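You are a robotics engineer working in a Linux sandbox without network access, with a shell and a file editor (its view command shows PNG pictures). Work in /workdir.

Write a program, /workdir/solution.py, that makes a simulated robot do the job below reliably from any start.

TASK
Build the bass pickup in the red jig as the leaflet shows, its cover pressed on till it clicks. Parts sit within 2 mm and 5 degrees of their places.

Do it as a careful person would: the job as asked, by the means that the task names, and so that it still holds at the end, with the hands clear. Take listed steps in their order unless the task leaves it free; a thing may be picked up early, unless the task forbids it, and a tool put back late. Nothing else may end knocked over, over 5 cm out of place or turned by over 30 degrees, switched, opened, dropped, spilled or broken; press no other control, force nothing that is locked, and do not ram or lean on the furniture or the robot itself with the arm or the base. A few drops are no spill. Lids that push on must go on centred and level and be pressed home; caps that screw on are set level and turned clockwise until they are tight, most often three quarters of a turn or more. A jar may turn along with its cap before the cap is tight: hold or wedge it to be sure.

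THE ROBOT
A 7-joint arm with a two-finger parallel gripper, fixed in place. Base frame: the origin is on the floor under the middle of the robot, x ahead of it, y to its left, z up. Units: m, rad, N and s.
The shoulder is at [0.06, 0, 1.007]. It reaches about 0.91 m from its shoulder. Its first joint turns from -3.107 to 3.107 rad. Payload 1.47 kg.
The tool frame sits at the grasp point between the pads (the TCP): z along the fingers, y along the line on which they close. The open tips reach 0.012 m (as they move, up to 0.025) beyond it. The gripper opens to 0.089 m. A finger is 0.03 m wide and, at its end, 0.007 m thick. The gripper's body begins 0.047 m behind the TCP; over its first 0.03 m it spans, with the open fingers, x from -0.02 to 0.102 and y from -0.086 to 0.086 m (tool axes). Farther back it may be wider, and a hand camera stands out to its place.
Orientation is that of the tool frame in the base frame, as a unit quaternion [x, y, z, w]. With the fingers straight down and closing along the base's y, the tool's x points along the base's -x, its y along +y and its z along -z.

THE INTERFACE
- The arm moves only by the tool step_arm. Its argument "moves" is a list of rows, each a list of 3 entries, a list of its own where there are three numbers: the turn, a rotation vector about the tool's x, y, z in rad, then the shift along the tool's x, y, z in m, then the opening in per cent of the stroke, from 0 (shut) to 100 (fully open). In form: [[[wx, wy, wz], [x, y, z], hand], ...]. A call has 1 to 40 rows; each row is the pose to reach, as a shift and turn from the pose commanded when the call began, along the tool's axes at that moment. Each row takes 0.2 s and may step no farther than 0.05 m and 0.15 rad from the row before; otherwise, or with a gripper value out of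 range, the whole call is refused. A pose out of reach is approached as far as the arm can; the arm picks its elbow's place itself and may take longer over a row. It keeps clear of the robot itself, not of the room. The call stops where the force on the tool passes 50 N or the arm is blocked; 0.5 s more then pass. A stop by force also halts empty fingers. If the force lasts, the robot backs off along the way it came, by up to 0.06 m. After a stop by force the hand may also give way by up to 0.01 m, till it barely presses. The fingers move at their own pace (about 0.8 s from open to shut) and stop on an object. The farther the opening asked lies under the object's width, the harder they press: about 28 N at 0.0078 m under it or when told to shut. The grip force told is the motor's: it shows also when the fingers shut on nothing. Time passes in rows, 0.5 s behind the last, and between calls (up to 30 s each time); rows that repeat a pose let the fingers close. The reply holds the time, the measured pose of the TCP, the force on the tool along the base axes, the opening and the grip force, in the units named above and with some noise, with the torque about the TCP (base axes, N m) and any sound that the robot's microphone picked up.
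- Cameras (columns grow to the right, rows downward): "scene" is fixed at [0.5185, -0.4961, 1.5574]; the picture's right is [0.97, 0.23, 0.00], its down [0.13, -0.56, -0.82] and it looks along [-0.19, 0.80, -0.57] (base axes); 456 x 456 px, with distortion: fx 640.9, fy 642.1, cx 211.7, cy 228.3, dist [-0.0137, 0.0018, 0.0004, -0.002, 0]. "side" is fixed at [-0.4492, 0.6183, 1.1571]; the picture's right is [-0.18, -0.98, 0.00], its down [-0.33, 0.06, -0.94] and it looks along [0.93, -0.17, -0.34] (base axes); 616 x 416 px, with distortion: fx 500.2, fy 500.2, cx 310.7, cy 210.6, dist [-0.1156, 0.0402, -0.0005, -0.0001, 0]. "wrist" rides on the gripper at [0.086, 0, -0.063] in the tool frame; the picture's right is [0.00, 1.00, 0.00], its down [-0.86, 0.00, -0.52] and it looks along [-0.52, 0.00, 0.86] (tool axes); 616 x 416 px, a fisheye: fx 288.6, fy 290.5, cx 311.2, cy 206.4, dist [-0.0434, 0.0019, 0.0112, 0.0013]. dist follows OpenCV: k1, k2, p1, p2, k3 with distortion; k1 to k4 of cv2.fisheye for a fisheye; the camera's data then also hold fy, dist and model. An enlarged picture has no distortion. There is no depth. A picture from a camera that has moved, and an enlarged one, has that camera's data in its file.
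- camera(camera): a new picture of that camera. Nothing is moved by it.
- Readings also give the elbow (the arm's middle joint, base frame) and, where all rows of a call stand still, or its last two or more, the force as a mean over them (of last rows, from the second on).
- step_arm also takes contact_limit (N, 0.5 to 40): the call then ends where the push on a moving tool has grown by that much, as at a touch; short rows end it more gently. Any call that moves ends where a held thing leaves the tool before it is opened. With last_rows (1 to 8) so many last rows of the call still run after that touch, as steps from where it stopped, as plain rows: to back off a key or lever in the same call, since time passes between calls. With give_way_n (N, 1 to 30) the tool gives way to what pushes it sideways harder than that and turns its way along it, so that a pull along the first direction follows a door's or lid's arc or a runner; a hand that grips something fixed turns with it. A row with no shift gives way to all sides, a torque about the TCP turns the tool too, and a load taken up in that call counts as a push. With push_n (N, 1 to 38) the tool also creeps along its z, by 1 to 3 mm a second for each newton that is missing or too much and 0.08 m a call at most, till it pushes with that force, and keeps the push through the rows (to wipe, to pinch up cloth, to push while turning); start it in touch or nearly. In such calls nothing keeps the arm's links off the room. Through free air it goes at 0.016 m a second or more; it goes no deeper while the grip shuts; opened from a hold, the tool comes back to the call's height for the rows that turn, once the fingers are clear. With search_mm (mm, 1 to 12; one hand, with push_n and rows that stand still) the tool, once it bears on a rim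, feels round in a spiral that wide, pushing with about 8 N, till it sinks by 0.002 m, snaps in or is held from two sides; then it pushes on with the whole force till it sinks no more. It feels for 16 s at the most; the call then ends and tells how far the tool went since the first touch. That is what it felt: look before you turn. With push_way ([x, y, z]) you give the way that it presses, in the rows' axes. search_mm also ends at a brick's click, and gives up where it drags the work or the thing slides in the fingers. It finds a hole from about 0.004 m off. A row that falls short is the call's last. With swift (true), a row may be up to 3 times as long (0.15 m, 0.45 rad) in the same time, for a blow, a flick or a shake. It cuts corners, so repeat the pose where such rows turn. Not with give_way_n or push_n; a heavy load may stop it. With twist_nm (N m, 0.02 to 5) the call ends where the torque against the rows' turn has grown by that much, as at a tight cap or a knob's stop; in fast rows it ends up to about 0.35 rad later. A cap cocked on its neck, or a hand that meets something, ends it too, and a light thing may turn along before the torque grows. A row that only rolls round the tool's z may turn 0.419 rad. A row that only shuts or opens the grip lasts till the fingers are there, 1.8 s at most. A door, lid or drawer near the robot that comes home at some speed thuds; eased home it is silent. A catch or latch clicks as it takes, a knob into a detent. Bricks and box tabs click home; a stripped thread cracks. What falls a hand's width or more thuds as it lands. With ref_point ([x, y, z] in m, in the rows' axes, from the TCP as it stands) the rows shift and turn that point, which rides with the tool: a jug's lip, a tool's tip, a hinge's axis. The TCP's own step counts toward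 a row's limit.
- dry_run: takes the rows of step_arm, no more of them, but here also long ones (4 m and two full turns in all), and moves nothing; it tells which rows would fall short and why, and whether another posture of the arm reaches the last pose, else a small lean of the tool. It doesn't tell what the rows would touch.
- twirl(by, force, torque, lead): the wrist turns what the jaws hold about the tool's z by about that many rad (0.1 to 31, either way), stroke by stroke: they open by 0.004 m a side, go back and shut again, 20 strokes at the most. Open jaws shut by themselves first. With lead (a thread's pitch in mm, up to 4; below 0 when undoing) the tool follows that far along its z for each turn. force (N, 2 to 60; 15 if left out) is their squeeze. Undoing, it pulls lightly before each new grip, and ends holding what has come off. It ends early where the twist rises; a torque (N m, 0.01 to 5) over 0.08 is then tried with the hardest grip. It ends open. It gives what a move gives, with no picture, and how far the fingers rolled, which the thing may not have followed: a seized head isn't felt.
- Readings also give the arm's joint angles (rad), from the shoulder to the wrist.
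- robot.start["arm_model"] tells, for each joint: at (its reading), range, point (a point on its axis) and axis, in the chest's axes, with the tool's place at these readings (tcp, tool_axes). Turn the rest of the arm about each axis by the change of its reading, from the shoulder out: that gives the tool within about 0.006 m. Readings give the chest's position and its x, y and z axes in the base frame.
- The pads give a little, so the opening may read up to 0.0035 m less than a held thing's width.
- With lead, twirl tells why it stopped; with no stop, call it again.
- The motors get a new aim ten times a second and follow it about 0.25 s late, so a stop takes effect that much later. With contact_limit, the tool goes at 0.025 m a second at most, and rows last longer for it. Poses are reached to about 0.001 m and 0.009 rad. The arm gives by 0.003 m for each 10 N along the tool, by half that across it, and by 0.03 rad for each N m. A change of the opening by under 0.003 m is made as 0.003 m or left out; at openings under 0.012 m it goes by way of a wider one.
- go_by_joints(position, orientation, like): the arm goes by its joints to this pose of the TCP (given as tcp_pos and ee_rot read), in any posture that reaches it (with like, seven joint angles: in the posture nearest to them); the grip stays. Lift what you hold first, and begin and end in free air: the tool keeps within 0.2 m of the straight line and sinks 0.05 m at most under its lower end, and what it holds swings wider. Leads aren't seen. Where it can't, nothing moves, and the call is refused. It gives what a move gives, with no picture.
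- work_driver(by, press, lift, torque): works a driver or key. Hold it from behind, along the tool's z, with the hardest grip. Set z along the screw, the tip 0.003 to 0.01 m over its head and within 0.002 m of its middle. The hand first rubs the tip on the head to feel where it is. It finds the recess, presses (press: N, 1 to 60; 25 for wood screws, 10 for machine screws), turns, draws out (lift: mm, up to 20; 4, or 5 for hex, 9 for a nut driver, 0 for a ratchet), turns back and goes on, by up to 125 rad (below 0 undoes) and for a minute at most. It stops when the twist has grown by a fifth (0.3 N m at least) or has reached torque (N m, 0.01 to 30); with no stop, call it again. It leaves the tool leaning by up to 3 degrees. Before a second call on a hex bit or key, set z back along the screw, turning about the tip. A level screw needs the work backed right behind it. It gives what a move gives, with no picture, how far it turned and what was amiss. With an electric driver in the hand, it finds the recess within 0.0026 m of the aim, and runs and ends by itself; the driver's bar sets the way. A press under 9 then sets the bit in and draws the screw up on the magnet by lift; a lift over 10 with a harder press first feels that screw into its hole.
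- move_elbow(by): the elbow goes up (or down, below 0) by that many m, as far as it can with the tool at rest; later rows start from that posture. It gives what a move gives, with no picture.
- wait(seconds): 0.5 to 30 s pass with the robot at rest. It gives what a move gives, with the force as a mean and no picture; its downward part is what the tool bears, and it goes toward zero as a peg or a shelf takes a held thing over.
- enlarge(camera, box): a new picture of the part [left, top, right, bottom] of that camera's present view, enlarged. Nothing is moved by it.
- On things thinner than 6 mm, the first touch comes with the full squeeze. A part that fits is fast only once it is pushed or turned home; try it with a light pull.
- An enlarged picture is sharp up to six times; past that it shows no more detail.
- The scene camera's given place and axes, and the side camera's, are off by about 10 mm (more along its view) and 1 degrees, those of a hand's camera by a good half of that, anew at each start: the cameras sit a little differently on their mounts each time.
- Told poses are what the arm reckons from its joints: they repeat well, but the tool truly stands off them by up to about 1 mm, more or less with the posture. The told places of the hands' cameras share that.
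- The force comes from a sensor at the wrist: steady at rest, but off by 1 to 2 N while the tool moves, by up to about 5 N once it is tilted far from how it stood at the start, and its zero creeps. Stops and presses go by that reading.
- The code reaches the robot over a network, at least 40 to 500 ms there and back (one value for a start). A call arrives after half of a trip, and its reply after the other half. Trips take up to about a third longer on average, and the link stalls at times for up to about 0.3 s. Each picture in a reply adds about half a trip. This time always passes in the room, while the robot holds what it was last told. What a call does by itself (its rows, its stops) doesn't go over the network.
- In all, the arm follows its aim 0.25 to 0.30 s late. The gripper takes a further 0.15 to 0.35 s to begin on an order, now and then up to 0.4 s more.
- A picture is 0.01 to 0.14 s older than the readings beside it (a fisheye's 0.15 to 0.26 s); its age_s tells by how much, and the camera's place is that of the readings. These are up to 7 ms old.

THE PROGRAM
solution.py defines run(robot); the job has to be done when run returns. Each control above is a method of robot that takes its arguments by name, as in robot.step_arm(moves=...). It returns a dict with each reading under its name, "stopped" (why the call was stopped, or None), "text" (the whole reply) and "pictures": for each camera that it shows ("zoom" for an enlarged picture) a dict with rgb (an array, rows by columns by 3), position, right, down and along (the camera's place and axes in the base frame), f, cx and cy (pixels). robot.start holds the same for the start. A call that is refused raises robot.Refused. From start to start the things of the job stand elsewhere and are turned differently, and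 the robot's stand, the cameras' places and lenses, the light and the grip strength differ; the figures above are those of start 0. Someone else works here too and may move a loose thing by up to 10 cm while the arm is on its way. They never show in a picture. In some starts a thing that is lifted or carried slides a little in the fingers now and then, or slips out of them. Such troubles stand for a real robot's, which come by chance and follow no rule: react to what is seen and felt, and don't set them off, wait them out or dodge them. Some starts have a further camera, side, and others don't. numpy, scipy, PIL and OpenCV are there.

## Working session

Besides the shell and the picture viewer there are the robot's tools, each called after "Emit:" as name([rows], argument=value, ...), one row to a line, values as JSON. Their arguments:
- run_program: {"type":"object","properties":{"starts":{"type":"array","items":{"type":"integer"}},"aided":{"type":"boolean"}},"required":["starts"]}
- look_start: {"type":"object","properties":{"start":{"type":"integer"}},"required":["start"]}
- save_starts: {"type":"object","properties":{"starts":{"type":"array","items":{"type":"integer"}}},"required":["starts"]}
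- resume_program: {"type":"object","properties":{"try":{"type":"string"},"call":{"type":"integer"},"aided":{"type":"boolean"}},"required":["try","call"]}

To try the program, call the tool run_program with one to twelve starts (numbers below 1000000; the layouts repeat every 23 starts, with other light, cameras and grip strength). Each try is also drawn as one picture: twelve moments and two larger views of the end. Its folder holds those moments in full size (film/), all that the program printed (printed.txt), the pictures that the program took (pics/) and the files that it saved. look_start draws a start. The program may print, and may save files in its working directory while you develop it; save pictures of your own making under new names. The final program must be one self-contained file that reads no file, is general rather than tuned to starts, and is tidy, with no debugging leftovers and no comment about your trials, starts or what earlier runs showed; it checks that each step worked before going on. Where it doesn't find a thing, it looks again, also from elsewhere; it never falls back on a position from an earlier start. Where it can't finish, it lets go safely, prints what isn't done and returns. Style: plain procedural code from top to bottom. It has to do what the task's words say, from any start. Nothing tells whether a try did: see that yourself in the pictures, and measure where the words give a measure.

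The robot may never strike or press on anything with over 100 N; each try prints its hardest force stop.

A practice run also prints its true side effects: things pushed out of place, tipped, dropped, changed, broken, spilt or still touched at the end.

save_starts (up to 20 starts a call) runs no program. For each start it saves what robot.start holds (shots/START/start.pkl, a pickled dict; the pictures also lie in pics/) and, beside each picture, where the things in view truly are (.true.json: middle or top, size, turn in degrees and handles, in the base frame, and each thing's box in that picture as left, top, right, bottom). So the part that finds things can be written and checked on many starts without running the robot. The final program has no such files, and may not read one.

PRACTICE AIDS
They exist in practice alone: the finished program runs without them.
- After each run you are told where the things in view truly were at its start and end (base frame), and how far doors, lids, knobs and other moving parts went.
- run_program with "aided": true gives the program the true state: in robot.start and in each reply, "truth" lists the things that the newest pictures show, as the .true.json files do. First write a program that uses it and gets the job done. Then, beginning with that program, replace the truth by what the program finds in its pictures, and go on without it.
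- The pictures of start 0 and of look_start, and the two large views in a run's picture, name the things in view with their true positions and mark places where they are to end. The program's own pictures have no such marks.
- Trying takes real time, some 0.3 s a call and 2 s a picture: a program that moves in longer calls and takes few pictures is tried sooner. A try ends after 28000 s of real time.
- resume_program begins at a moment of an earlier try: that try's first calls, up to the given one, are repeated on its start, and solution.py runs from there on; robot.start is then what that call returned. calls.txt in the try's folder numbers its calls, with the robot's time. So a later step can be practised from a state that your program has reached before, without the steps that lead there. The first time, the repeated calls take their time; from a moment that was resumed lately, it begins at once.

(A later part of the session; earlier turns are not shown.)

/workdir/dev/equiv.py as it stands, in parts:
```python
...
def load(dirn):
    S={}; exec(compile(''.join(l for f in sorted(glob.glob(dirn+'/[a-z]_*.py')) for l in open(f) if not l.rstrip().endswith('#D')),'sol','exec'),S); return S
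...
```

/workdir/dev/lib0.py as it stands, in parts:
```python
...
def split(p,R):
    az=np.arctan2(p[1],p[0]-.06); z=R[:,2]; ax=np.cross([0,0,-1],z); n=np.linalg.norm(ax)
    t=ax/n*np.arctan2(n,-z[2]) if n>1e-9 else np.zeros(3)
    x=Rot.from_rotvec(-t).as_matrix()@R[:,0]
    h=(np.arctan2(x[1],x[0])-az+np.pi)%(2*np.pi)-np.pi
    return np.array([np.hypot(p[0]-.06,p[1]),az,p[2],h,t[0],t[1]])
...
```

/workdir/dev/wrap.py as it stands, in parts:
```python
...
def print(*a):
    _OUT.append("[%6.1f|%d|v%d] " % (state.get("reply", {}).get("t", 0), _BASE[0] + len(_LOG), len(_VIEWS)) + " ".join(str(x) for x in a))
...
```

Emit:
run_program(starts=[196,197,198,199,200,201,202,203,204,205,206,207])

```text
start 196: the program ran to its end; ended at 774 s after 345 calls; force stops 0; side effects: none; picture: runs/034_start196/film.png
truly, at the start (base frame, m): brass baseplate middle [0.478, 0.513, 0.76], turned -116.0 degrees; bar magnet middle [0.572, 0.46, 0.758], turned -90.0 degrees; wooden spacer middle [0.541, 0.46, 0.758], turned -90.0 degrees; wound coil middle [0.412, 0.037, 0.751], turned -9.0 degrees; wooden spacer middle [0.603, 0.46, 0.758], turned -90.0 degrees; wound coil middle [0.636, 0.084, 0.754], turned 161.0 degrees; steel pole piece middle [0.587, 0.166, 0.759], turned -85.0 degrees; steel pole piece middle [0.693, 0.274, 0.745], turned -91.0 degrees; steel pole piece middle [0.554, 0.03, 0.759], turned -105.0 degrees; steel pole piece middle [0.547, 0.063, 0.759], turned -177.0 degrees; steel pole piece middle [0.465, 0.198, 0.759], turned 59.0 degrees; steel pole piece middle [0.668, 0.161, 0.759], turned 70.0 degrees; steel pole piece middle [0.454, -0.008, 0.751], turned 102.0 degrees; steel pole piece middle [0.379, 0.102,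 0.751], turned -68.0 degrees; white pickup cover middle [0.652, 0.46, 0.759], turned -90.0 degrees; pickup kit board middle [0.565, 0.28, 0.747], turned -90.0 degrees
truly, at the end (base frame, m): brass baseplate middle [0.566, 0.28, 0.768], turned -90.0 degrees; bar magnet middle [0.566, 0.28, 0.765], turned -90.0 degrees; wooden spacer middle [0.586, 0.28, 0.765], turned -90.0 degrees; wound coil middle [0.555, 0.28, 0.775], turned 90.0 degrees; wooden spacer middle [0.546, 0.28, 0.765], turned -90.0 degrees; wound coil middle [0.577, 0.28, 0.775], turned -90.0 degrees; steel pole piece middle [0.555, 0.308, 0.773], turned -138.0 degrees; steel pole piece middle [0.555, 0.251, 0.773], turned -75.0 degrees; steel pole piece middle [0.577, 0.252, 0.773], turned -135.0 degrees; steel pole piece middle [0.554, 0.289, 0.773], turned 160.0 degrees; steel pole piece middle [0.577, 0.309, 0.773], turned 15.0 degrees; steel pole piece middle [0.554, 0.27, 0.773], turned 46.0 degrees; steel pole piece middle [0.577, 0.271, 0.773], turned 73.0 degrees; steel pole piece middle [0.577, 0.29, 0.773], turned -97.0 degrees; white pickup cover middle [0.566, 0.28, 0.773], turned -90.0 degrees; red pickup jig middle [0.566, 0.281, 0.755], turned -90.0 degrees
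The pickup is built and its cover is pressed home.

start 197: the program ran to its end; ended at 610 s after 322 calls; force stops 0; side effects: none; picture: runs/034_start197/film.png
truly, at the start (base frame, m): brass baseplate middle [0.103, 0.538, 0.763], turned -34.0 degrees; bar magnet middle [0.115, 0.656, 0.751], turned -138.0 degrees; wooden spacer middle [0.176, 0.589, 0.758], turned -44.0 degrees; wound coil middle [0.358, 0.16, 0.746], turned -33.0 degrees; wooden spacer middle [0.207, 0.646, 0.758], turned -45.0 degrees; wound coil middle [0.489, 0.378, 0.754], turned -5.0 degrees; steel pole piece middle [0.489, 0.491, 0.745], turned -46.0 degrees; steel pole piece middle [0.307, 0.322, 0.751], turned 98.0 degrees; steel pole piece middle [0.529, 0.272, 0.751], turned -26.0 degrees; steel pole piece middle [0.447, 0.147, 0.751], turned -27.0 degrees; steel pole piece middle [0.412, 0.457, 0.759], turned 1.0 degrees; steel pole piece middle [0.293, 0.379, 0.759], turned -114.0 degrees; steel pole piece middle [0.485, 0.264, 0.751], turned -6.0 degrees; steel pole piece middle [0.306, 0.231, 0.751], turned 94.0 degrees; white pickup cover middle [0.242, 0.68, 0.759], turned -45.0 degrees; red pickup jig middle [0.308, 0.491, 0.755], turned -45.0 degrees
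truly, at the end (base frame, m): brass baseplate middle [0.308, 0.492, 0.768], turned -45.0 degrees; bar magnet middle [0.308, 0.492, 0.765], turned 135.0 degrees; wooden spacer middle [0.294, 0.478, 0.765], turned -45.0 degrees; wound coil middle [0.316, 0.5, 0.775], turned -45.0 degrees; wooden spacer middle [0.321, 0.506, 0.765], turned -45.0 degrees; wound coil middle [0.299, 0.484, 0.775], turned -45.0 degrees; steel pole piece middle [0.319, 0.464, 0.773], turned -12.0 degrees; steel pole piece middle [0.336, 0.48, 0.773], turned -179.0 degrees; steel pole piece middle [0.279, 0.504, 0.773], turned -30.0 degrees; steel pole piece middle [0.306, 0.477, 0.773], turned -33.0 degrees; steel pole piece middle [0.322, 0.493, 0.773], turned -33.0 degrees; steel pole piece middle [0.309, 0.507, 0.773], turned -150.0 degrees; steel pole piece middle [0.292, 0.491, 0.773], turned -36.0 degrees; steel pole piece middle [0.295, 0.52, 0.773], turned 90.0 degrees; white pickup cover middle [0.308, 0.492, 0.773], turned -45.0 degrees; red pickup jig middle [0.307, 0.491, 0.755], turned -45.0 degrees
Looking again, as the baseplate is not in the fingers.
The pickup is built and its cover is pressed home.

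start 198: the program ran to its end; ended at 610 s after 283 calls; force stops 0; side effects: none; picture: runs/034_start198/film.png
truly, at the start (base frame, m): brass baseplate middle [0.461, 0.498, 0.762], turned -35.0 degrees; bar magnet middle [0.572, 0.46, 0.758], turned -90.0 degrees; wooden spacer middle [0.541, 0.46, 0.758], turned -90.0 degrees; wound coil middle [0.587, 0.105, 0.754], turned -90.0 degrees; wooden spacer middle [0.603, 0.46, 0.758], turned -90.0 degrees; wound coil middle [0.645, 0.105, 0.754], turned -90.0 degrees; steel pole piece middle [0.481, 0.198, 0.759], turned 69.0 degrees; steel pole piece middle [0.562, 0.184, 0.759], turned -154.0 degrees; steel pole piece middle [0.466, -0.062, 0.751], turned -174.0 degrees; steel pole piece middle [0.555, 0.046, 0.759], turned 125.0 degrees; steel pole piece middle [0.662, 0.244, 0.759], turned -74.0 degrees; steel pole piece middle [0.441, 0.171, 0.751], turned -120.0 degrees; steel pole piece middle [0.568, -0.02, 0.751], turned -155.0 degrees; steel pole piece middle [0.669, 0.018, 0.751], turned 101.0 degrees; white pickup cover middle [0.656, 0.443, 0.759], turned 84.0 degrees; red pickup jig middle [0.565, 0.28, 0.755], turned -90.0 degrees
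truly, at the end (base frame, m): brass baseplate middle [0.566, 0.281, 0.768], turned -90.0 degrees; bar magnet middle [0.566, 0.281, 0.765], turned -90.0 degrees; wooden spacer middle [0.585, 0.281, 0.765], turned -90.0 degrees; wound coil middle [0.577, 0.281, 0.775], turned -90.0 degrees; wooden spacer middle [0.546, 0.281, 0.765], turned 90.0 degrees; wound coil middle [0.554, 0.281, 0.775], turned -90.0 degrees; steel pole piece middle [0.577, 0.31, 0.773], turned 15.0 degrees; steel pole piece middle [0.554, 0.252, 0.773], turned 166.0 degrees; steel pole piece middle [0.554, 0.309, 0.773], turned 162.0 degrees; steel pole piece middle [0.554, 0.29, 0.773], turned 107.0 degrees; steel pole piece middle [0.554, 0.272, 0.773], turned -104.0 degrees; steel pole piece middle [0.577, 0.272, 0.773], turned -32.0 degrees; steel pole piece middle [0.577, 0.253, 0.773], turned -158.0 degrees; steel pole piece middle [0.577, 0.291, 0.773], turned 76.0 degrees; white pickup cover middle [0.566, 0.281, 0.773], turned 90.0 degrees; red pickup jig middle [0.565, 0.28, 0.755], turned -90.0 degrees
The pickup is built and its cover is pressed home.

start 199: the program ran to its end; ended at 561 s after 283 calls; force stops 0; side effects: none; picture: runs/034_start199/film.png
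truly, at the start (base frame, m): brass baseplate middle [0.071, 0.557, 0.761], turned 102.0 degrees; bar magnet middle [0.15, 0.659, 0.758], turned -45.0 degrees; wooden spacer middle [0.128, 0.637, 0.758], turned -45.0 degrees; wound coil middle [0.472, 0.345, 0.751], turned -115.0 degrees; wooden spacer middle [0.304, 0.642, 0.751], turned 126.0 degrees; wound coil middle [0.284, 0.27, 0.746], turned 85.0 degrees; steel pole piece middle [0.408, 0.551, 0.759], turned 132.0 degrees; steel pole piece middle [0.26, 0.41, 0.759], turned 114.0 degrees; steel pole piece middle [0.505, 0.463, 0.751], turned 79.0 degrees; steel pole piece middle [0.408, 0.366, 0.759], turned -119.0 degrees; steel pole piece middle [0.368, 0.474, 0.759], turned 166.0 degrees; steel pole piece middle [0.375, 0.397, 0.759], turned -174.0 degrees; steel pole piece middle [0.452, 0.248, 0.751], turned 91.0 degrees; steel pole piece middle [0.543, 0.426, 0.751], turned 34.0 degrees; white pickup cover middle [0.206, 0.716, 0.759], turned -45.0 degrees
truly, at the end (base frame, m): brass baseplate middle [0.273, 0.528, 0.768], turned 135.0 degrees; bar magnet middle [0.273, 0.528, 0.765], turned -45.0 degrees; wooden spacer middle [0.259, 0.514, 0.765], turned -45.0 degrees; wound coil middle [0.264, 0.52, 0.775], turned -45.0 degrees; wooden spacer middle [0.286, 0.542, 0.765], turned 135.0 degrees; wound coil middle [0.281, 0.536, 0.775], turned 135.0 degrees; steel pole piece middle [0.271, 0.513, 0.773], turned 120.0 degrees; steel pole piece middle [0.26, 0.556, 0.773], turned 56.0 degrees; steel pole piece middle [0.274, 0.543, 0.773], turned 56.0 degrees; steel pole piece middle [0.258, 0.526, 0.773], turned -151.0 degrees; steel pole piece middle [0.244, 0.54, 0.773], turned 136.0 degrees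; steel pole piece middle [0.301, 0.516, 0.773], turned 148.0 degrees; steel pole piece middle [0.284, 0.499, 0.773], turned 77.0 degrees; steel pole piece middle [0.287, 0.529, 0.773], turned 23.0 degrees; white pickup cover middle [0.273, 0.528, 0.773], turned -45.0 degrees; red pickup jig middle [0.272, 0.527, 0.755], turned -45.0 degrees
The pickup is built and its cover is pressed home.

start 200: the program ran to its end; ended at 552 s after 251 calls; force stops 0; side effects: none; picture: runs/034_start200/film.png
truly, at the start (base frame, m): brass baseplate middle [-0.016, 0.683, 0.763], turned 108.0 degrees; bar magnet middle [0.079, 0.73, 0.758], turned -45.0 degrees; wooden spacer middle [0.057, 0.708, 0.758], turned -45.0 degrees; wound coil middle [0.341, 0.489, 0.754], turned -45.0 degrees; wooden spacer middle [0.101, 0.752, 0.758], turned -45.0 degrees; wound coil middle [0.439, 0.459, 0.752], turned 31.0 degrees; steel pole piece middle [0.317, 0.553, 0.759], turned -40.0 degrees; steel pole piece middle [0.276, 0.535, 0.759], turned 49.0 degrees; steel pole piece middle [0.312, 0.446, 0.759], turned -129.0 degrees; steel pole piece middle [0.428, 0.532, 0.759], turned -160.0 degrees; steel pole piece middle [0.371, 0.542, 0.759], turned -158.0 degrees; steel pole piece middle [0.344, 0.614, 0.759], turned 67.0 degrees; steel pole piece middle [0.41, 0.502, 0.759], turned -59.0 degrees; steel pole piece middle [0.371, 0.411, 0.759], turned -17.0 degrees; white pickup cover middle [0.136, 0.786, 0.759], turned -45.0 degrees; red pickup jig middle [0.202, 0.598, 0.755], turned -45.0 degrees
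truly, at the end (base frame, m): brass baseplate middle [0.202, 0.599, 0.768], turned 135.0 degrees; bar magnet middle [0.202, 0.598, 0.765], turned -45.0 degrees; wooden spacer middle [0.215, 0.613, 0.765], turned -45.0 degrees; wound coil middle [0.209, 0.607, 0.775], turned -45.0 degrees; wooden spacer middle [0.188, 0.585, 0.765], turned -45.0 degrees; wound coil middle [0.193, 0.591, 0.775], turned 135.0 degrees; steel pole piece middle [0.173, 0.61, 0.773], turned -93.0 degrees; steel pole piece middle [0.214, 0.57, 0.773], turned -3.0 degrees; steel pole piece middle [0.203, 0.613, 0.773], turned -149.0 degrees; steel pole piece middle [0.187, 0.597, 0.773], turned 178.0 degrees; steel pole piece middle [0.23, 0.587, 0.773], turned -178.0 degrees; steel pole piece middle [0.2, 0.584, 0.773], turned 67.0 degrees; steel pole piece middle [0.216, 0.6, 0.773], turned -90.0 degrees; steel pole piece middle [0.189, 0.627, 0.773], turned -57.0 degrees; white pickup cover middle [0.202, 0.599, 0.773], turned -45.0 degrees; red pickup jig middle [0.202, 0.598, 0.755], turned -45.0 degrees
The pickup is built and its cover is pressed home.

start 201: the program ran to its end; ended at 692 s after 297 calls; force stops 0; side effects: none; picture: runs/034_start201/film.png
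truly, at the start (base frame, m): brass baseplate middle [0.469, 0.503, 0.761], turned -83.0 degrees; bar magnet middle [0.572, 0.46, 0.758], turned -90.0 degrees; wooden spacer middle [0.541, 0.46, 0.758], turned -90.0 degrees; wound coil middle [0.614, 0.028, 0.754], turned -153.0 degrees; wooden spacer middle [0.603, 0.46, 0.758], turned -90.0 degrees; wound coil middle [0.388, -0.053, 0.746], turned -27.0 degrees; steel pole piece middle [0.533, 0.176, 0.759], turned -172.0 degrees; steel pole piece middle [0.485, 0.187, 0.759], turned -19.0 degrees; steel pole piece middle [0.544, 0.063, 0.759], turned 65.0 degrees; steel pole piece middle [0.405, 0.054, 0.751], turned 17.0 degrees; steel pole piece middle [0.484, 0.215, 0.759], turned 55.0 degrees; steel pole piece middle [0.62, 0.139, 0.759], turned 61.0 degrees; steel pole piece middle [0.41, 0.014, 0.751], turned -128.0 degrees; steel pole piece middle [0.679, 0.082, 0.759], turned 172.0 degrees; white pickup cover middle [0.652, 0.46, 0.759], turned -90.0 degrees; red pickup jig middle [0.565, 0.28, 0.755], turned -90.0 degrees
truly, at the end (base frame, m): brass baseplate middle [0.566, 0.281, 0.768], turned -90.0 degrees; bar magnet middle [0.566, 0.282, 0.765], turned -90.0 degrees; wooden spacer middle [0.586, 0.281, 0.765], turned -90.0 degrees; wound coil middle [0.578, 0.282, 0.775], turned -90.0 degrees; wooden spacer middle [0.546, 0.282, 0.765], turned -90.0 degrees; wound coil middle [0.555, 0.281, 0.775], turned -90.0 degrees; steel pole piece middle [0.555, 0.272, 0.773], turned 132.0 degrees; steel pole piece middle [0.555, 0.291, 0.773], turned -74.0 degrees; steel pole piece middle [0.578, 0.272, 0.773], turned 42.0 degrees; steel pole piece middle [0.578, 0.31, 0.773], turned -16.0 degrees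; steel pole piece middle [0.555, 0.31, 0.773], turned 46.0 degrees; steel pole piece middle [0.578, 0.253, 0.773], turned 32.0 degrees; steel pole piece middle [0.578, 0.291, 0.773], turned -170.0 degrees; steel pole piece middle [0.554, 0.253, 0.773], turned 133.0 degrees; white pickup cover middle [0.566, 0.281, 0.773], turned -90.0 degrees; red pickup jig middle [0.566, 0.281, 0.755], turned -90.0 degrees
Looking again, as the spacer is not in the fingers.
The pickup is built and its cover is pressed home.

start 202: the program ran to its end; ended at 628 s after 323 calls; force stops 0; side effects: none; picture: runs/034_start202/film.png
truly, at the start (base frame, m): brass baseplate middle [0.04, 0.619, 0.763], turned 103.0 degrees; bar magnet middle [0.27, 0.677, 0.751], turned -43.0 degrees; wooden spacer middle [0.093, 0.672, 0.758], turned -45.0 degrees; wound coil middle [0.455, 0.309, 0.746], turned -102.0 degrees; wooden spacer middle [0.136, 0.716, 0.758], turned -45.0 degrees; wound coil middle [0.502, 0.449, 0.75], turned 64.0 degrees; steel pole piece middle [0.33, 0.503, 0.759], turned 128.0 degrees; steel pole piece middle [0.207, 0.411, 0.745], turned -45.0 degrees; steel pole piece middle [0.409, 0.412, 0.759], turned -144.0 degrees; steel pole piece middle [0.4, 0.34, 0.751], turned 177.0 degrees; steel pole piece middle [0.116, 0.7, 0.759], turned -44.0 degrees; steel pole piece middle [0.344, 0.462, 0.759], turned -66.0 degrees; steel pole piece middle [0.322, 0.194, 0.751], turned 118.0 degrees; steel pole piece middle [0.463, 0.522, 0.745], turned -45.0 degrees; white pickup cover middle [0.171, 0.751, 0.759], turned -45.0 degrees; red pickup jig middle [0.237, 0.562, 0.755], turned -45.0 degrees
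truly, at the end (base frame, m): brass baseplate middle [0.237, 0.563, 0.768], turned 135.0 degrees; bar magnet middle [0.238, 0.563, 0.765], turned -45.0 degrees; wooden spacer middle [0.251, 0.577, 0.765], turned -45.0 degrees; wound coil middle [0.245, 0.572, 0.775], turned -45.0 degrees; wooden spacer middle [0.223, 0.549, 0.765], turned -45.0 degrees; wound coil middle [0.229, 0.555, 0.775], turned 135.0 degrees; steel pole piece middle [0.252, 0.565, 0.773], turned 95.0 degrees; steel pole piece middle [0.236, 0.549, 0.773], turned -138.0 degrees; steel pole piece middle [0.225, 0.592, 0.773], turned 176.0 degrees; steel pole piece middle [0.265, 0.551, 0.773], turned 151.0 degrees; steel pole piece middle [0.209, 0.575, 0.773], turned -100.0 degrees; steel pole piece middle [0.239, 0.578, 0.773], turned -84.0 degrees; steel pole piece middle [0.222, 0.562, 0.773], turned 98.0 degrees; steel pole piece middle [0.249, 0.535, 0.773], turned 15.0 degrees; white pickup cover middle [0.237, 0.563, 0.773], turned -45.0 degrees; red pickup jig middle [0.237, 0.563, 0.755], turned -45.0 degrees
The pickup is built and its cover is pressed home.

start 203: the program ran to its end; ended at 503 s after 267 calls; force stops 0; side effects: none; picture: runs/034_start203/film.png
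truly, at the start (base frame, m): brass baseplate middle [0.396, 0.401, 0.759], turned 83.0 degrees; bar magnet middle [0.522, 0.36, 0.758], turned -90.0 degrees; wooden spacer middle [0.491, 0.36, 0.758], turned -90.0 degrees; wound coil middle [0.523, -0.011, 0.754], turned 66.0 degrees; wooden spacer middle [0.463, 0.433, 0.751], turned -105.0 degrees; wound coil middle [0.388, -0.105, 0.746], turned 179.0 degrees; steel pole piece middle [0.448, 0.095, 0.759], turned 109.0 degrees; steel pole piece middle [0.418, 0.093, 0.759], turned -43.0 degrees; steel pole piece middle [0.31, -0.078, 0.751], turned -31.0 degrees; steel pole piece middle [0.578, -0.025, 0.759], turned 52.0 degrees; steel pole piece middle [0.586, 0.113, 0.759], turned -90.0 degrees; steel pole piece middle [0.625, 0.109, 0.759], turned -115.0 degrees; steel pole piece middle [0.617, -0.046, 0.759], turned 116.0 degrees; steel pole piece middle [0.572, -0.062, 0.759], turned 160.0 degrees; white pickup cover middle [0.603, 0.437, 0.758], turned 99.0 degrees; red pickup jig middle [0.515, 0.18, 0.755], turned -90.0 degrees
truly, at the end (base frame, m): brass baseplate middle [0.516, 0.181, 0.768], turned 90.0 degrees; bar magnet middle [0.516, 0.181, 0.765], turned -90.0 degrees; wooden spacer middle [0.536, 0.181, 0.765], turned -90.0 degrees; wound coil middle [0.528, 0.181, 0.775], turned 90.0 degrees; wooden spacer middle [0.497, 0.181, 0.765], turned -90.0 degrees; wound coil middle [0.505, 0.181, 0.775], turned -90.0 degrees; steel pole piece middle [0.505, 0.19, 0.773], turned 102.0 degrees; steel pole piece middle [0.505, 0.152, 0.773], turned -75.0 degrees; steel pole piece middle [0.528, 0.171, 0.773], turned -30.0 degrees; steel pole piece middle [0.528, 0.21, 0.773], turned 50.0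 degrees; steel pole piece middle [0.505, 0.171, 0.773], turned -120.0 degrees; steel pole piece middle [0.528, 0.191, 0.773], turned -135.0 degrees; steel pole piece middle [0.505, 0.209, 0.773], turned 109.0 degrees; steel pole piece middle [0.528, 0.152, 0.773], turned 139.0 degrees; white pickup cover middle [0.516, 0.181, 0.773], turned 90.0 degrees; red pickup jig middle [0.516, 0.181, 0.755], turned -90.0 degrees
Looking again, as the coil is no longer where it was seen.
The pickup is built and its cover is pressed home.

start 204: the program ran to its end; ended at 712 s after 342 calls; force stops 0; side effects: none; picture: runs/034_start204/film.png
truly, at the start (base frame, m): brass baseplate middle [0.062, 0.573, 0.762], turned -133.0 degrees; bar magnet middle [0.15, 0.659, 0.758], turned -45.0 degrees; wooden spacer middle [0.042, 0.648, 0.751], turned -140.0 degrees; wound coil middle [0.412, 0.419, 0.754], turned -45.0 degrees; wooden spacer middle [0.13, 0.764, 0.743], turned -125.0 degrees; wound coil middle [0.478, 0.419, 0.754], turned -31.0 degrees; steel pole piece middle [0.262, 0.354, 0.745], turned 136.0 degrees; steel pole piece middle [0.398, 0.508, 0.759], turned 132.0 degrees; steel pole piece middle [0.479, 0.249, 0.751], turned -172.0 degrees; steel pole piece middle [0.293, 0.288, 0.751], turned -43.0 degrees; steel pole piece middle [0.336, 0.431, 0.759], turned 106.0 degrees; steel pole piece middle [0.37, 0.534, 0.759], turned 91.0 degrees; steel pole piece middle [0.417, 0.288, 0.751], turned -8.0 degrees; steel pole piece middle [0.492, 0.299, 0.751], turned 82.0 degrees; white pickup cover middle [0.206, 0.716, 0.759], turned -45.0 degrees; red pickup jig middle [0.272, 0.527, 0.755], turned -45.0 degrees
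truly, at the end (base frame, m): brass baseplate middle [0.273, 0.528, 0.768], turned 135.0 degrees; bar magnet middle [0.273, 0.529, 0.765], turned -45.0 degrees; wooden spacer middle [0.287, 0.542, 0.765], turned 135.0 degrees; wound coil middle [0.264, 0.52, 0.775], turned -45.0 degrees; wooden spacer middle [0.259, 0.514, 0.765], turned -45.0 degrees; wound coil middle [0.281, 0.537, 0.775], turned -45.0 degrees; steel pole piece middle [0.285, 0.5, 0.773], turned 168.0 degrees; steel pole piece middle [0.261, 0.557, 0.773], turned 95.0 degrees; steel pole piece middle [0.271, 0.513, 0.773], turned -180.0 degrees; steel pole piece middle [0.288, 0.53, 0.773], turned -56.0 degrees; steel pole piece middle [0.274, 0.543, 0.773], turned 81.0 degrees; steel pole piece middle [0.301, 0.517, 0.773], turned 60.0 degrees; steel pole piece middle [0.244, 0.54, 0.773], turned -33.0 degrees; steel pole piece middle [0.258, 0.527, 0.773], turned 68.0 degrees; white pickup cover middle [0.273, 0.528, 0.773], turned -45.0 degrees; red pickup jig middle [0.272, 0.528, 0.755], turned -45.0 degrees
Looking again, as the spacer is no longer where it was seen.
The pickup is built and its cover is pressed home.

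start 205: the program ran to its end; ended at 597 s after 252 calls; force stops 0; side effects: none; picture: runs/034_start205/film.png
truly, at the start (base frame, m): brass baseplate middle [0.111, 0.58, 0.76], turned -158.0 degrees; bar magnet middle [0.221, 0.659, 0.758], turned -45.0 degrees; wooden spacer middle [0.152, 0.701, 0.75], turned 73.0 degrees; wound coil middle [0.5, 0.395, 0.754], turned -160.0 degrees; wooden spacer middle [0.243, 0.681, 0.758], turned -45.0 degrees; wound coil middle [0.634, 0.313, 0.746], turned -8.0 degrees; steel pole piece middle [0.439, 0.531, 0.759], turned 57.0 degrees; steel pole piece middle [0.491, 0.473, 0.759], turned -123.0 degrees; steel pole piece middle [0.543, 0.34, 0.751], turned -20.0 degrees; steel pole piece middle [0.41, 0.253, 0.751], turned 14.0 degrees; steel pole piece middle [0.383, 0.66, 0.751], turned 57.0 degrees; steel pole piece middle [0.429, 0.429, 0.759], turned -50.0 degrees; steel pole piece middle [0.59, 0.377, 0.751], turned -1.0 degrees; steel pole piece middle [0.374, 0.281, 0.751], turned 170.0 degrees; white pickup cover middle [0.277, 0.716, 0.759], turned -45.0 degrees; red pickup jig middle [0.343, 0.527, 0.755], turned -45.0 degrees
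truly, at the end (base frame, m): brass baseplate middle [0.344, 0.528, 0.768], turned 135.0 degrees; bar magnet middle [0.344, 0.528, 0.765], turned -45.0 degrees; wooden spacer middle [0.33, 0.514, 0.765], turned 135.0 degrees; wound coil middle [0.352, 0.536, 0.775], turned 135.0 degrees; wooden spacer middle [0.358, 0.542, 0.765], turned -45.0 degrees; wound coil middle [0.335, 0.52, 0.775], turned -45.0 degrees; steel pole piece middle [0.328, 0.527, 0.773], turned 31.0 degrees; steel pole piece middle [0.342, 0.513, 0.773], turned -148.0 degrees; steel pole piece middle [0.315, 0.54, 0.773], turned -27.0 degrees; steel pole piece middle [0.332, 0.556, 0.773], turned 2.0 degrees; steel pole piece middle [0.345, 0.543, 0.773], turned 90.0 degrees; steel pole piece middle [0.372, 0.515, 0.773], turned -89.0 degrees; steel pole piece middle [0.355, 0.5, 0.773], turned -18.0 degrees; steel pole piece middle [0.358, 0.529, 0.773], turned 151.0 degrees; white pickup cover middle [0.344, 0.528, 0.773], turned -45.0 degrees; red pickup jig middle [0.343, 0.527, 0.755], turned -45.0 degrees
The pickup is built and its cover is pressed home.

start 206: the program ran to its end; ended at 572 s after 279 calls; force stops 0; side effects: none; picture: runs/034_start206/film.png
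truly, at the start (base frame, m): brass baseplate middle [0.238, 0.438, 0.756], turned -48.0 degrees; bar magnet middle [0.362, 0.447, 0.758], turned -45.0 degrees; wooden spacer middle [0.278, 0.348, 0.75], turned 38.0 degrees; wound coil middle [0.688, 0.027, 0.746], turned 70.0 degrees; wooden spacer middle [0.579, 0.364, 0.751], turned 166.0 degrees; wound coil middle [0.665, 0.247, 0.754], turned -45.0 degrees; steel pole piece middle [0.519, 0.431, 0.759], turned -91.0 degrees; steel pole piece middle [0.614, 0.218, 0.759], turned 87.0 degrees; steel pole piece middle [0.744, 0.134, 0.751], turned 48.0 degrees; steel pole piece middle [0.602, 0.185, 0.759], turned -179.0 degrees; steel pole piece middle [0.56, 0.228, 0.759], turned -157.0 degrees; steel pole piece middle [0.524, 0.221, 0.759], turned -140.0 degrees; steel pole piece middle [0.65, 0.158, 0.759], turned -45.0 degrees; steel pole piece middle [0.538, 0.018, 0.751], turned 151.0 degrees; white pickup cover middle [0.371, 0.539, 0.759], turned 140.0 degrees; red pickup jig middle [0.484, 0.315, 0.755], turned -45.0 degrees
truly, at the end (base frame, m): brass baseplate middle [0.486, 0.315, 0.768], turned -45.0 degrees; bar magnet middle [0.486, 0.315, 0.765], turned -45.0 degrees; wooden spacer middle [0.472, 0.301, 0.765], turned -45.0 degrees; wound coil middle [0.494, 0.323, 0.775], turned 135.0 degrees; wooden spacer middle [0.5, 0.329, 0.765], turned 135.0 degrees; wound coil middle [0.477, 0.307, 0.775], turned -45.0 degrees; steel pole piece middle [0.484, 0.301, 0.773], turned -106.0 degrees; steel pole piece middle [0.487, 0.33, 0.773], turned 91.0 degrees; steel pole piece middle [0.474, 0.343, 0.773], turned 60.0 degrees; steel pole piece middle [0.457, 0.327, 0.773], turned 179.0 degrees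; steel pole piece middle [0.471, 0.314, 0.773], turned -151.0 degrees; steel pole piece middle [0.514, 0.303, 0.773], turned -147.0 degrees; steel pole piece middle [0.497, 0.287, 0.773], turned -30.0 degrees; steel pole piece middle [0.501, 0.316, 0.773], turned 171.0 degrees; white pickup cover middle [0.486, 0.315, 0.773], turned 135.0 degrees; red pickup jig middle [0.485, 0.315, 0.755], turned -45.0 degrees
Looking again, as the coil is no longer where it was seen.
The pickup is built and its cover is pressed home.

start 207: the program ran to its end; ended at 579 s after 290 calls; force stops 0; side effects: none; picture: runs/034_start207/film.png
truly, at the start (base frame, m): brass baseplate middle [0.159, 0.668, 0.763], turned -45.0 degrees; bar magnet middle [0.19, 0.753, 0.754], turned 44.0 degrees; wooden spacer middle [0.324, 0.443, 0.743], turned -52.0 degrees; wound coil middle [0.511, 0.284, 0.746], turned -17.0 degrees; wooden spacer middle [0.359, 0.717, 0.751], turned -96.0 degrees; wound coil middle [0.528, 0.449, 0.754], turned -136.0 degrees; steel pole piece middle [0.356, 0.481, 0.759], turned -17.0 degrees; steel pole piece middle [0.425, 0.525, 0.759], turned -106.0 degrees; steel pole piece middle [0.453, 0.461, 0.759], turned 20.0 degrees; steel pole piece middle [0.559, 0.37, 0.751], turned 176.0 degrees; steel pole piece middle [0.472, 0.508, 0.759], turned 160.0 degrees; steel pole piece middle [0.55, 0.566, 0.751], turned -148.0 degrees; steel pole piece middle [0.441, 0.324, 0.751], turned -13.0 degrees; steel pole piece middle [0.367, 0.334, 0.751], turned -84.0 degrees; white pickup cover middle [0.277, 0.786, 0.759], turned -45.0 degrees; red pickup jig middle [0.343, 0.598, 0.755], turned -45.0 degrees
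truly, at the end (base frame, m): brass baseplate middle [0.343, 0.599, 0.768], turned -45.0 degrees; bar magnet middle [0.343, 0.599, 0.765], turned 135.0 degrees; wooden spacer middle [0.329, 0.585, 0.765], turned -45.0 degrees; wound coil middle [0.352, 0.607, 0.775], turned -45.0 degrees; wooden spacer middle [0.357, 0.613, 0.765], turned -45.0 degrees; wound coil middle [0.335, 0.591, 0.775], turned -45.0 degrees; steel pole piece middle [0.328, 0.597, 0.773], turned -53.0 degrees; steel pole piece middle [0.355, 0.57, 0.773], turned -142.0 degrees; steel pole piece middle [0.358, 0.6, 0.773], turned -1.0 degrees; steel pole piece middle [0.342, 0.584, 0.773], turned 156.0 degrees; steel pole piece middle [0.371, 0.587, 0.773], turned 124.0 degrees; steel pole piece middle [0.345, 0.614, 0.773], turned -90.0 degrees; steel pole piece middle [0.315, 0.611, 0.773], turned -61.0 degrees; steel pole piece middle [0.332, 0.627, 0.773], turned -121.0 degrees; white pickup cover middle [0.343, 0.599, 0.773], turned -45.0 degrees; red pickup jig middle [0.343, 0.598, 0.755], turned -45.0 degrees
The pickup is built and its cover is pressed home.
```

```bash
cd /workdir; ls runs/034_start197; cmp solution.py runs/034_start197/solution.py && echo same; cat runs/034_start197/printed.txt; ls runs/034_start197/film; ls runs/034_start197/pics | tail -4; python3 - <<'E'
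import glob
from PIL import Image
ims=[]
for r in sorted(glob.glob('runs/034_*')):
    f=sorted(glob.glob(r+'/pics/*.png')+glob.glob(r+'/pics/*.jpg'))[-1]
    ims.append(Image.open(f).convert('RGB').resize((320,320)))
S=Image.new('RGB',(1280,960))
for i,m in enumerate(ims): S.paste(m,(i%4*320,i//4*320))
S.save('/tmp/ends.png')
E
```

```text
calls.txt
film
film.png
pics
printed.txt
solution.py
same
Looking again, as the baseplate is not in the fingers.
The pickup is built and its cover is pressed home.
00_0s.png
01_28s.png
02_54s.png
03_96s.png
04_122s.png
05_171s.png
06_207s.png
07_260s.png
08_329s.png
09_408s.png
10_506s.png
11_610s.png
351_zoom.json
351_zoom.png
356_zoom.json
356_zoom.png
```

View /workdir/runs/034_start197/film.png

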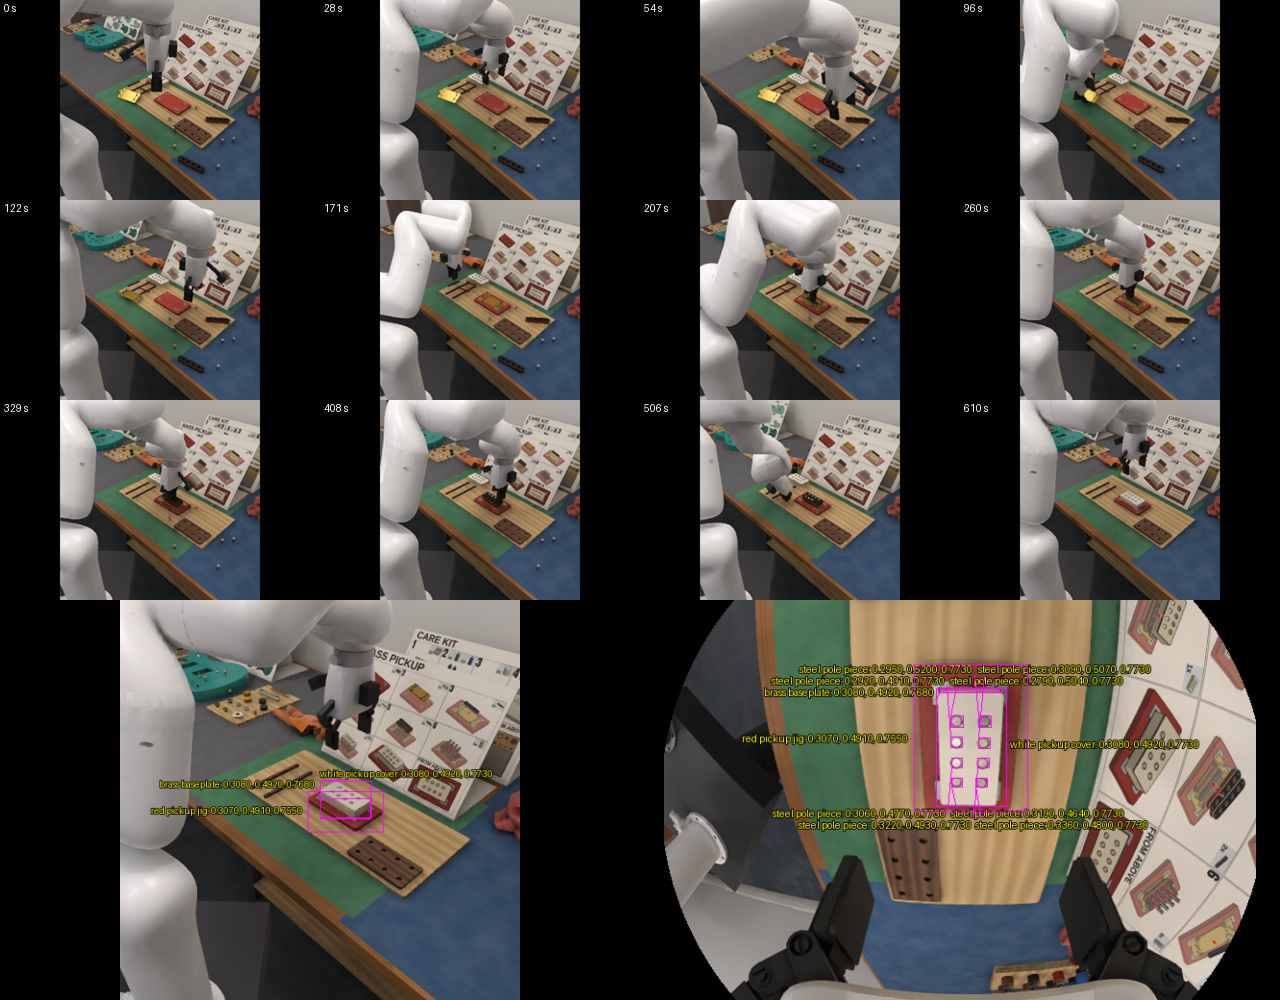

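View /tmp/ends.png

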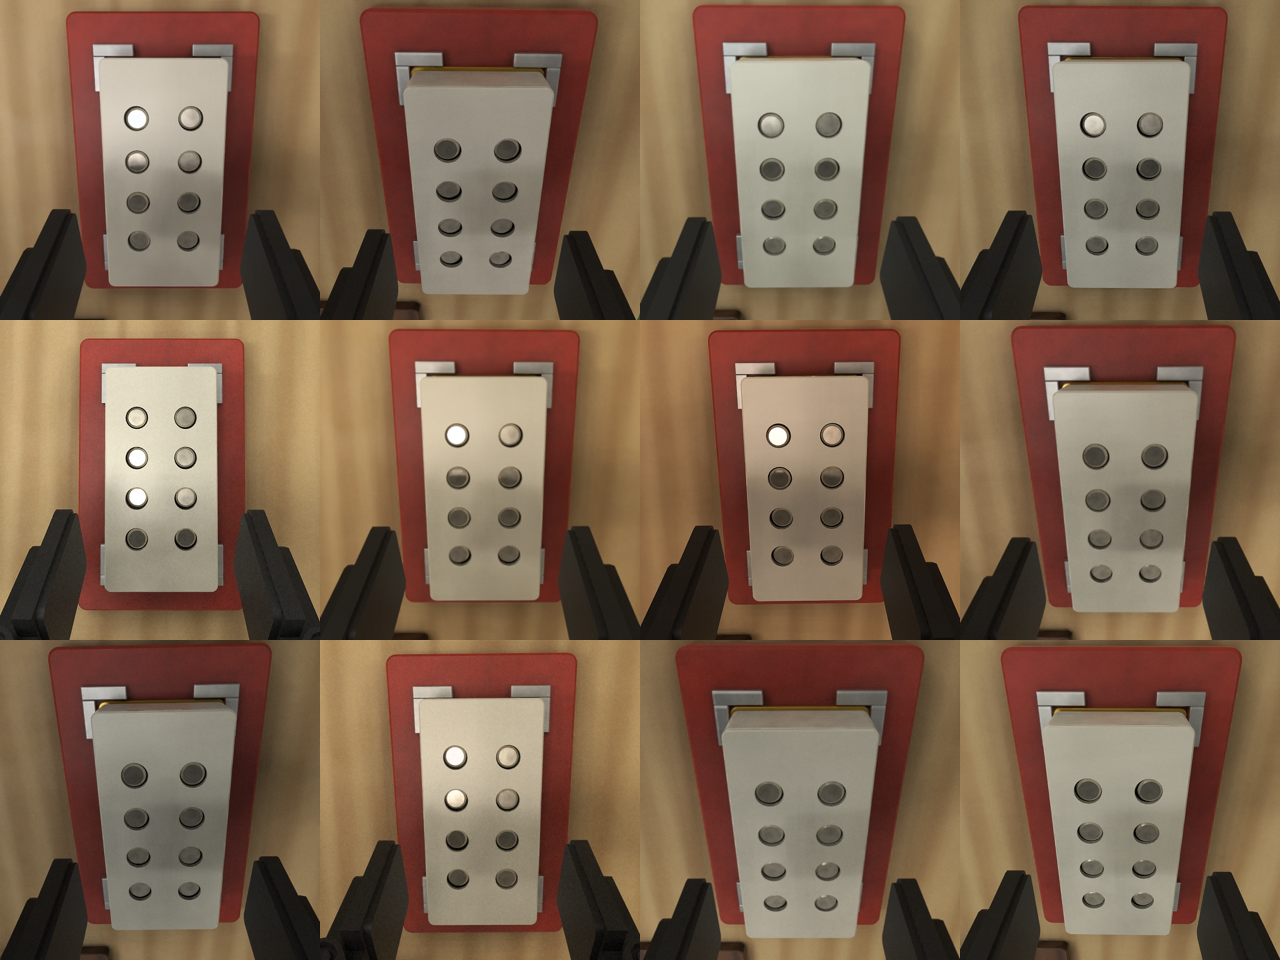

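```bash
cd /workdir && cat > dev/measure034.py <<'E'
import numpy as np
# start: jig x y yaw | plate, magnet, cover | spacers | coils | poles  (true x y in mm as reported by run_program)
D={196:"566 281 -90|566 280 566 280 566 280|586 280 546 280|555 280 577 280|555 308 555 251 577 252 554 289 577 309 554 270 577 271 577 290",
197:"307 491 -45|308 492 308 492 308 492|294 478 321 506|316 500 299 484|319 464 336 480 279 504 306 477 322 493 309 507 292 491 295 520",
198:"565 280 -90|566 281 566 281 566 281|585 281 546 281|577 281 554 281|577 310 554 252 554 309 554 290 554 272 577 272 577 253 577 291",
199:"272 527 -45|273 528 273 528 273 528|259 514 286 542|264 520 281 536|271 513 260 556 274 543 258 526 244 540 301 516 284 499 287 529",
200:"202 598 -45|202 599 202 598 202 599|215 613 188 585|209 607 193 591|173 610 214 570 203 613 187 597 230 587 200 584 216 600 189 627",
201:"566 281 -90|566 281 566 282 566 281|586 281 546 282|578 282 555 281|555 272 555 291 578 272 578 310 555 310 578 253 578 291 554 253",
202:"237 563 -45|237 563 238 563 237 563|251 577 223 549|245 572 229 555|252 565 236 549 225 592 265 551 209 575 239 578 222 562 249 535",
203:"516 181 -90|516 181 516 181 516 181|536 181 497 181|528 181 505 181|505 190 505 152 528 171 528 210 505 171 528 191 505 209 528 152",
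204:"272 528 -45|273 528 273 529 273 528|287 542 259 514|264 520 281 537|285 500 261 557 271 513 288 530 274 543 301 517 244 540 258 527",
205:"343 527 -45|344 528 344 528 344 528|330 514 358 542|352 536 335 520|328 527 342 513 315 540 332 556 345 543 372 515 355 500 358 529",
206:"485 315 -45|486 315 486 315 486 315|472 301 500 329|494 323 477 307|484 301 487 330 474 343 457 327 471 314 514 303 497 287 501 316",
207:"343 598 -45|343 599 343 599 343 599|329 585 357 613|352 607 335 591|328 597 355 570 358 600 342 584 371 587 345 614 315 611 332 627"}
SE=[[(0,0)],[(0,19.5),(0,-19.5)],[(0,11.5),(0,-11.5)],[(x,y) for x in(-28.5,-9.5,9.5,28.5) for y in(11.5,-11.5)]]
A=[]
for k,s in D.items():
    g=[np.array(p.split(),float) for p in s.split('|')]; a=np.radians(g[0][2]); R=np.array([[np.cos(a),-np.sin(a)],[np.sin(a),np.cos(a)]]); w=[]
    for P,S in zip(g[1:],SE):
        L=(P.reshape(-1,2)-g[0][:2])@R; d=np.linalg.norm(L[:,None]-np.array(S)[None],axis=2)
        assert len(set(d.argmin(1)))==len(S); w.append(d.min(1).max()); A+=list(L-np.array(S)[d.argmin(1)])
    print(k,np.round(w,1))
A=np.array(A); print('mean offset along/across',A.mean(0).round(2),'sd',A.std(0).round(2),'max',np.linalg.norm(A,axis=1).max().round(2))
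E
python3 dev/measure034.py; python3 - <<'E'
import json,glob
f=sorted(glob.glob('/workdir/shots/12/**/*.true.json',recursive=True))[0]
d=json.load(open(f)); 
for t in (d if isinstance(d,list) else d.get('things',d)):
    if isinstance(t,dict) and ('jig' in t.get('name','') or 'board' in t.get('name','')): print(t)
E
```

```text
196 [1.  1.1 1.1 1.6]
197 [1.4 1.2 1.2 1.4]
198 [1.4 1.1 1.1 1.6]
199 [1.4 1.2 1.2 1.3]
200 [1.  1.4 1.4 1.2]
201 [1.  1.1 1.1 0.7]
202 [1.  0.3 0.9 0.9]
203 [0.  0.5 0.5 0.7]
204 [1.4 1.2 1.2 1.3]
205 [1.4 1.7 1.2 1.4]
206 [1.  1.2 0.9 1.2]
207 [1.  1.2 1.2 1.3]
mean offset along/across [-0.15  0.57] sd [0.65 0.49] max 1.71
{'name': 'red pickup jig', 'centre': [0.565, 0.28, 0.755], 'size': [0.15, 0.092, 0.015], 'yaw': -90.0, 'tilt': 0, 'foot_top_z': [0.748, 0.763], 'box': [114, 205, 170, 287]}
```

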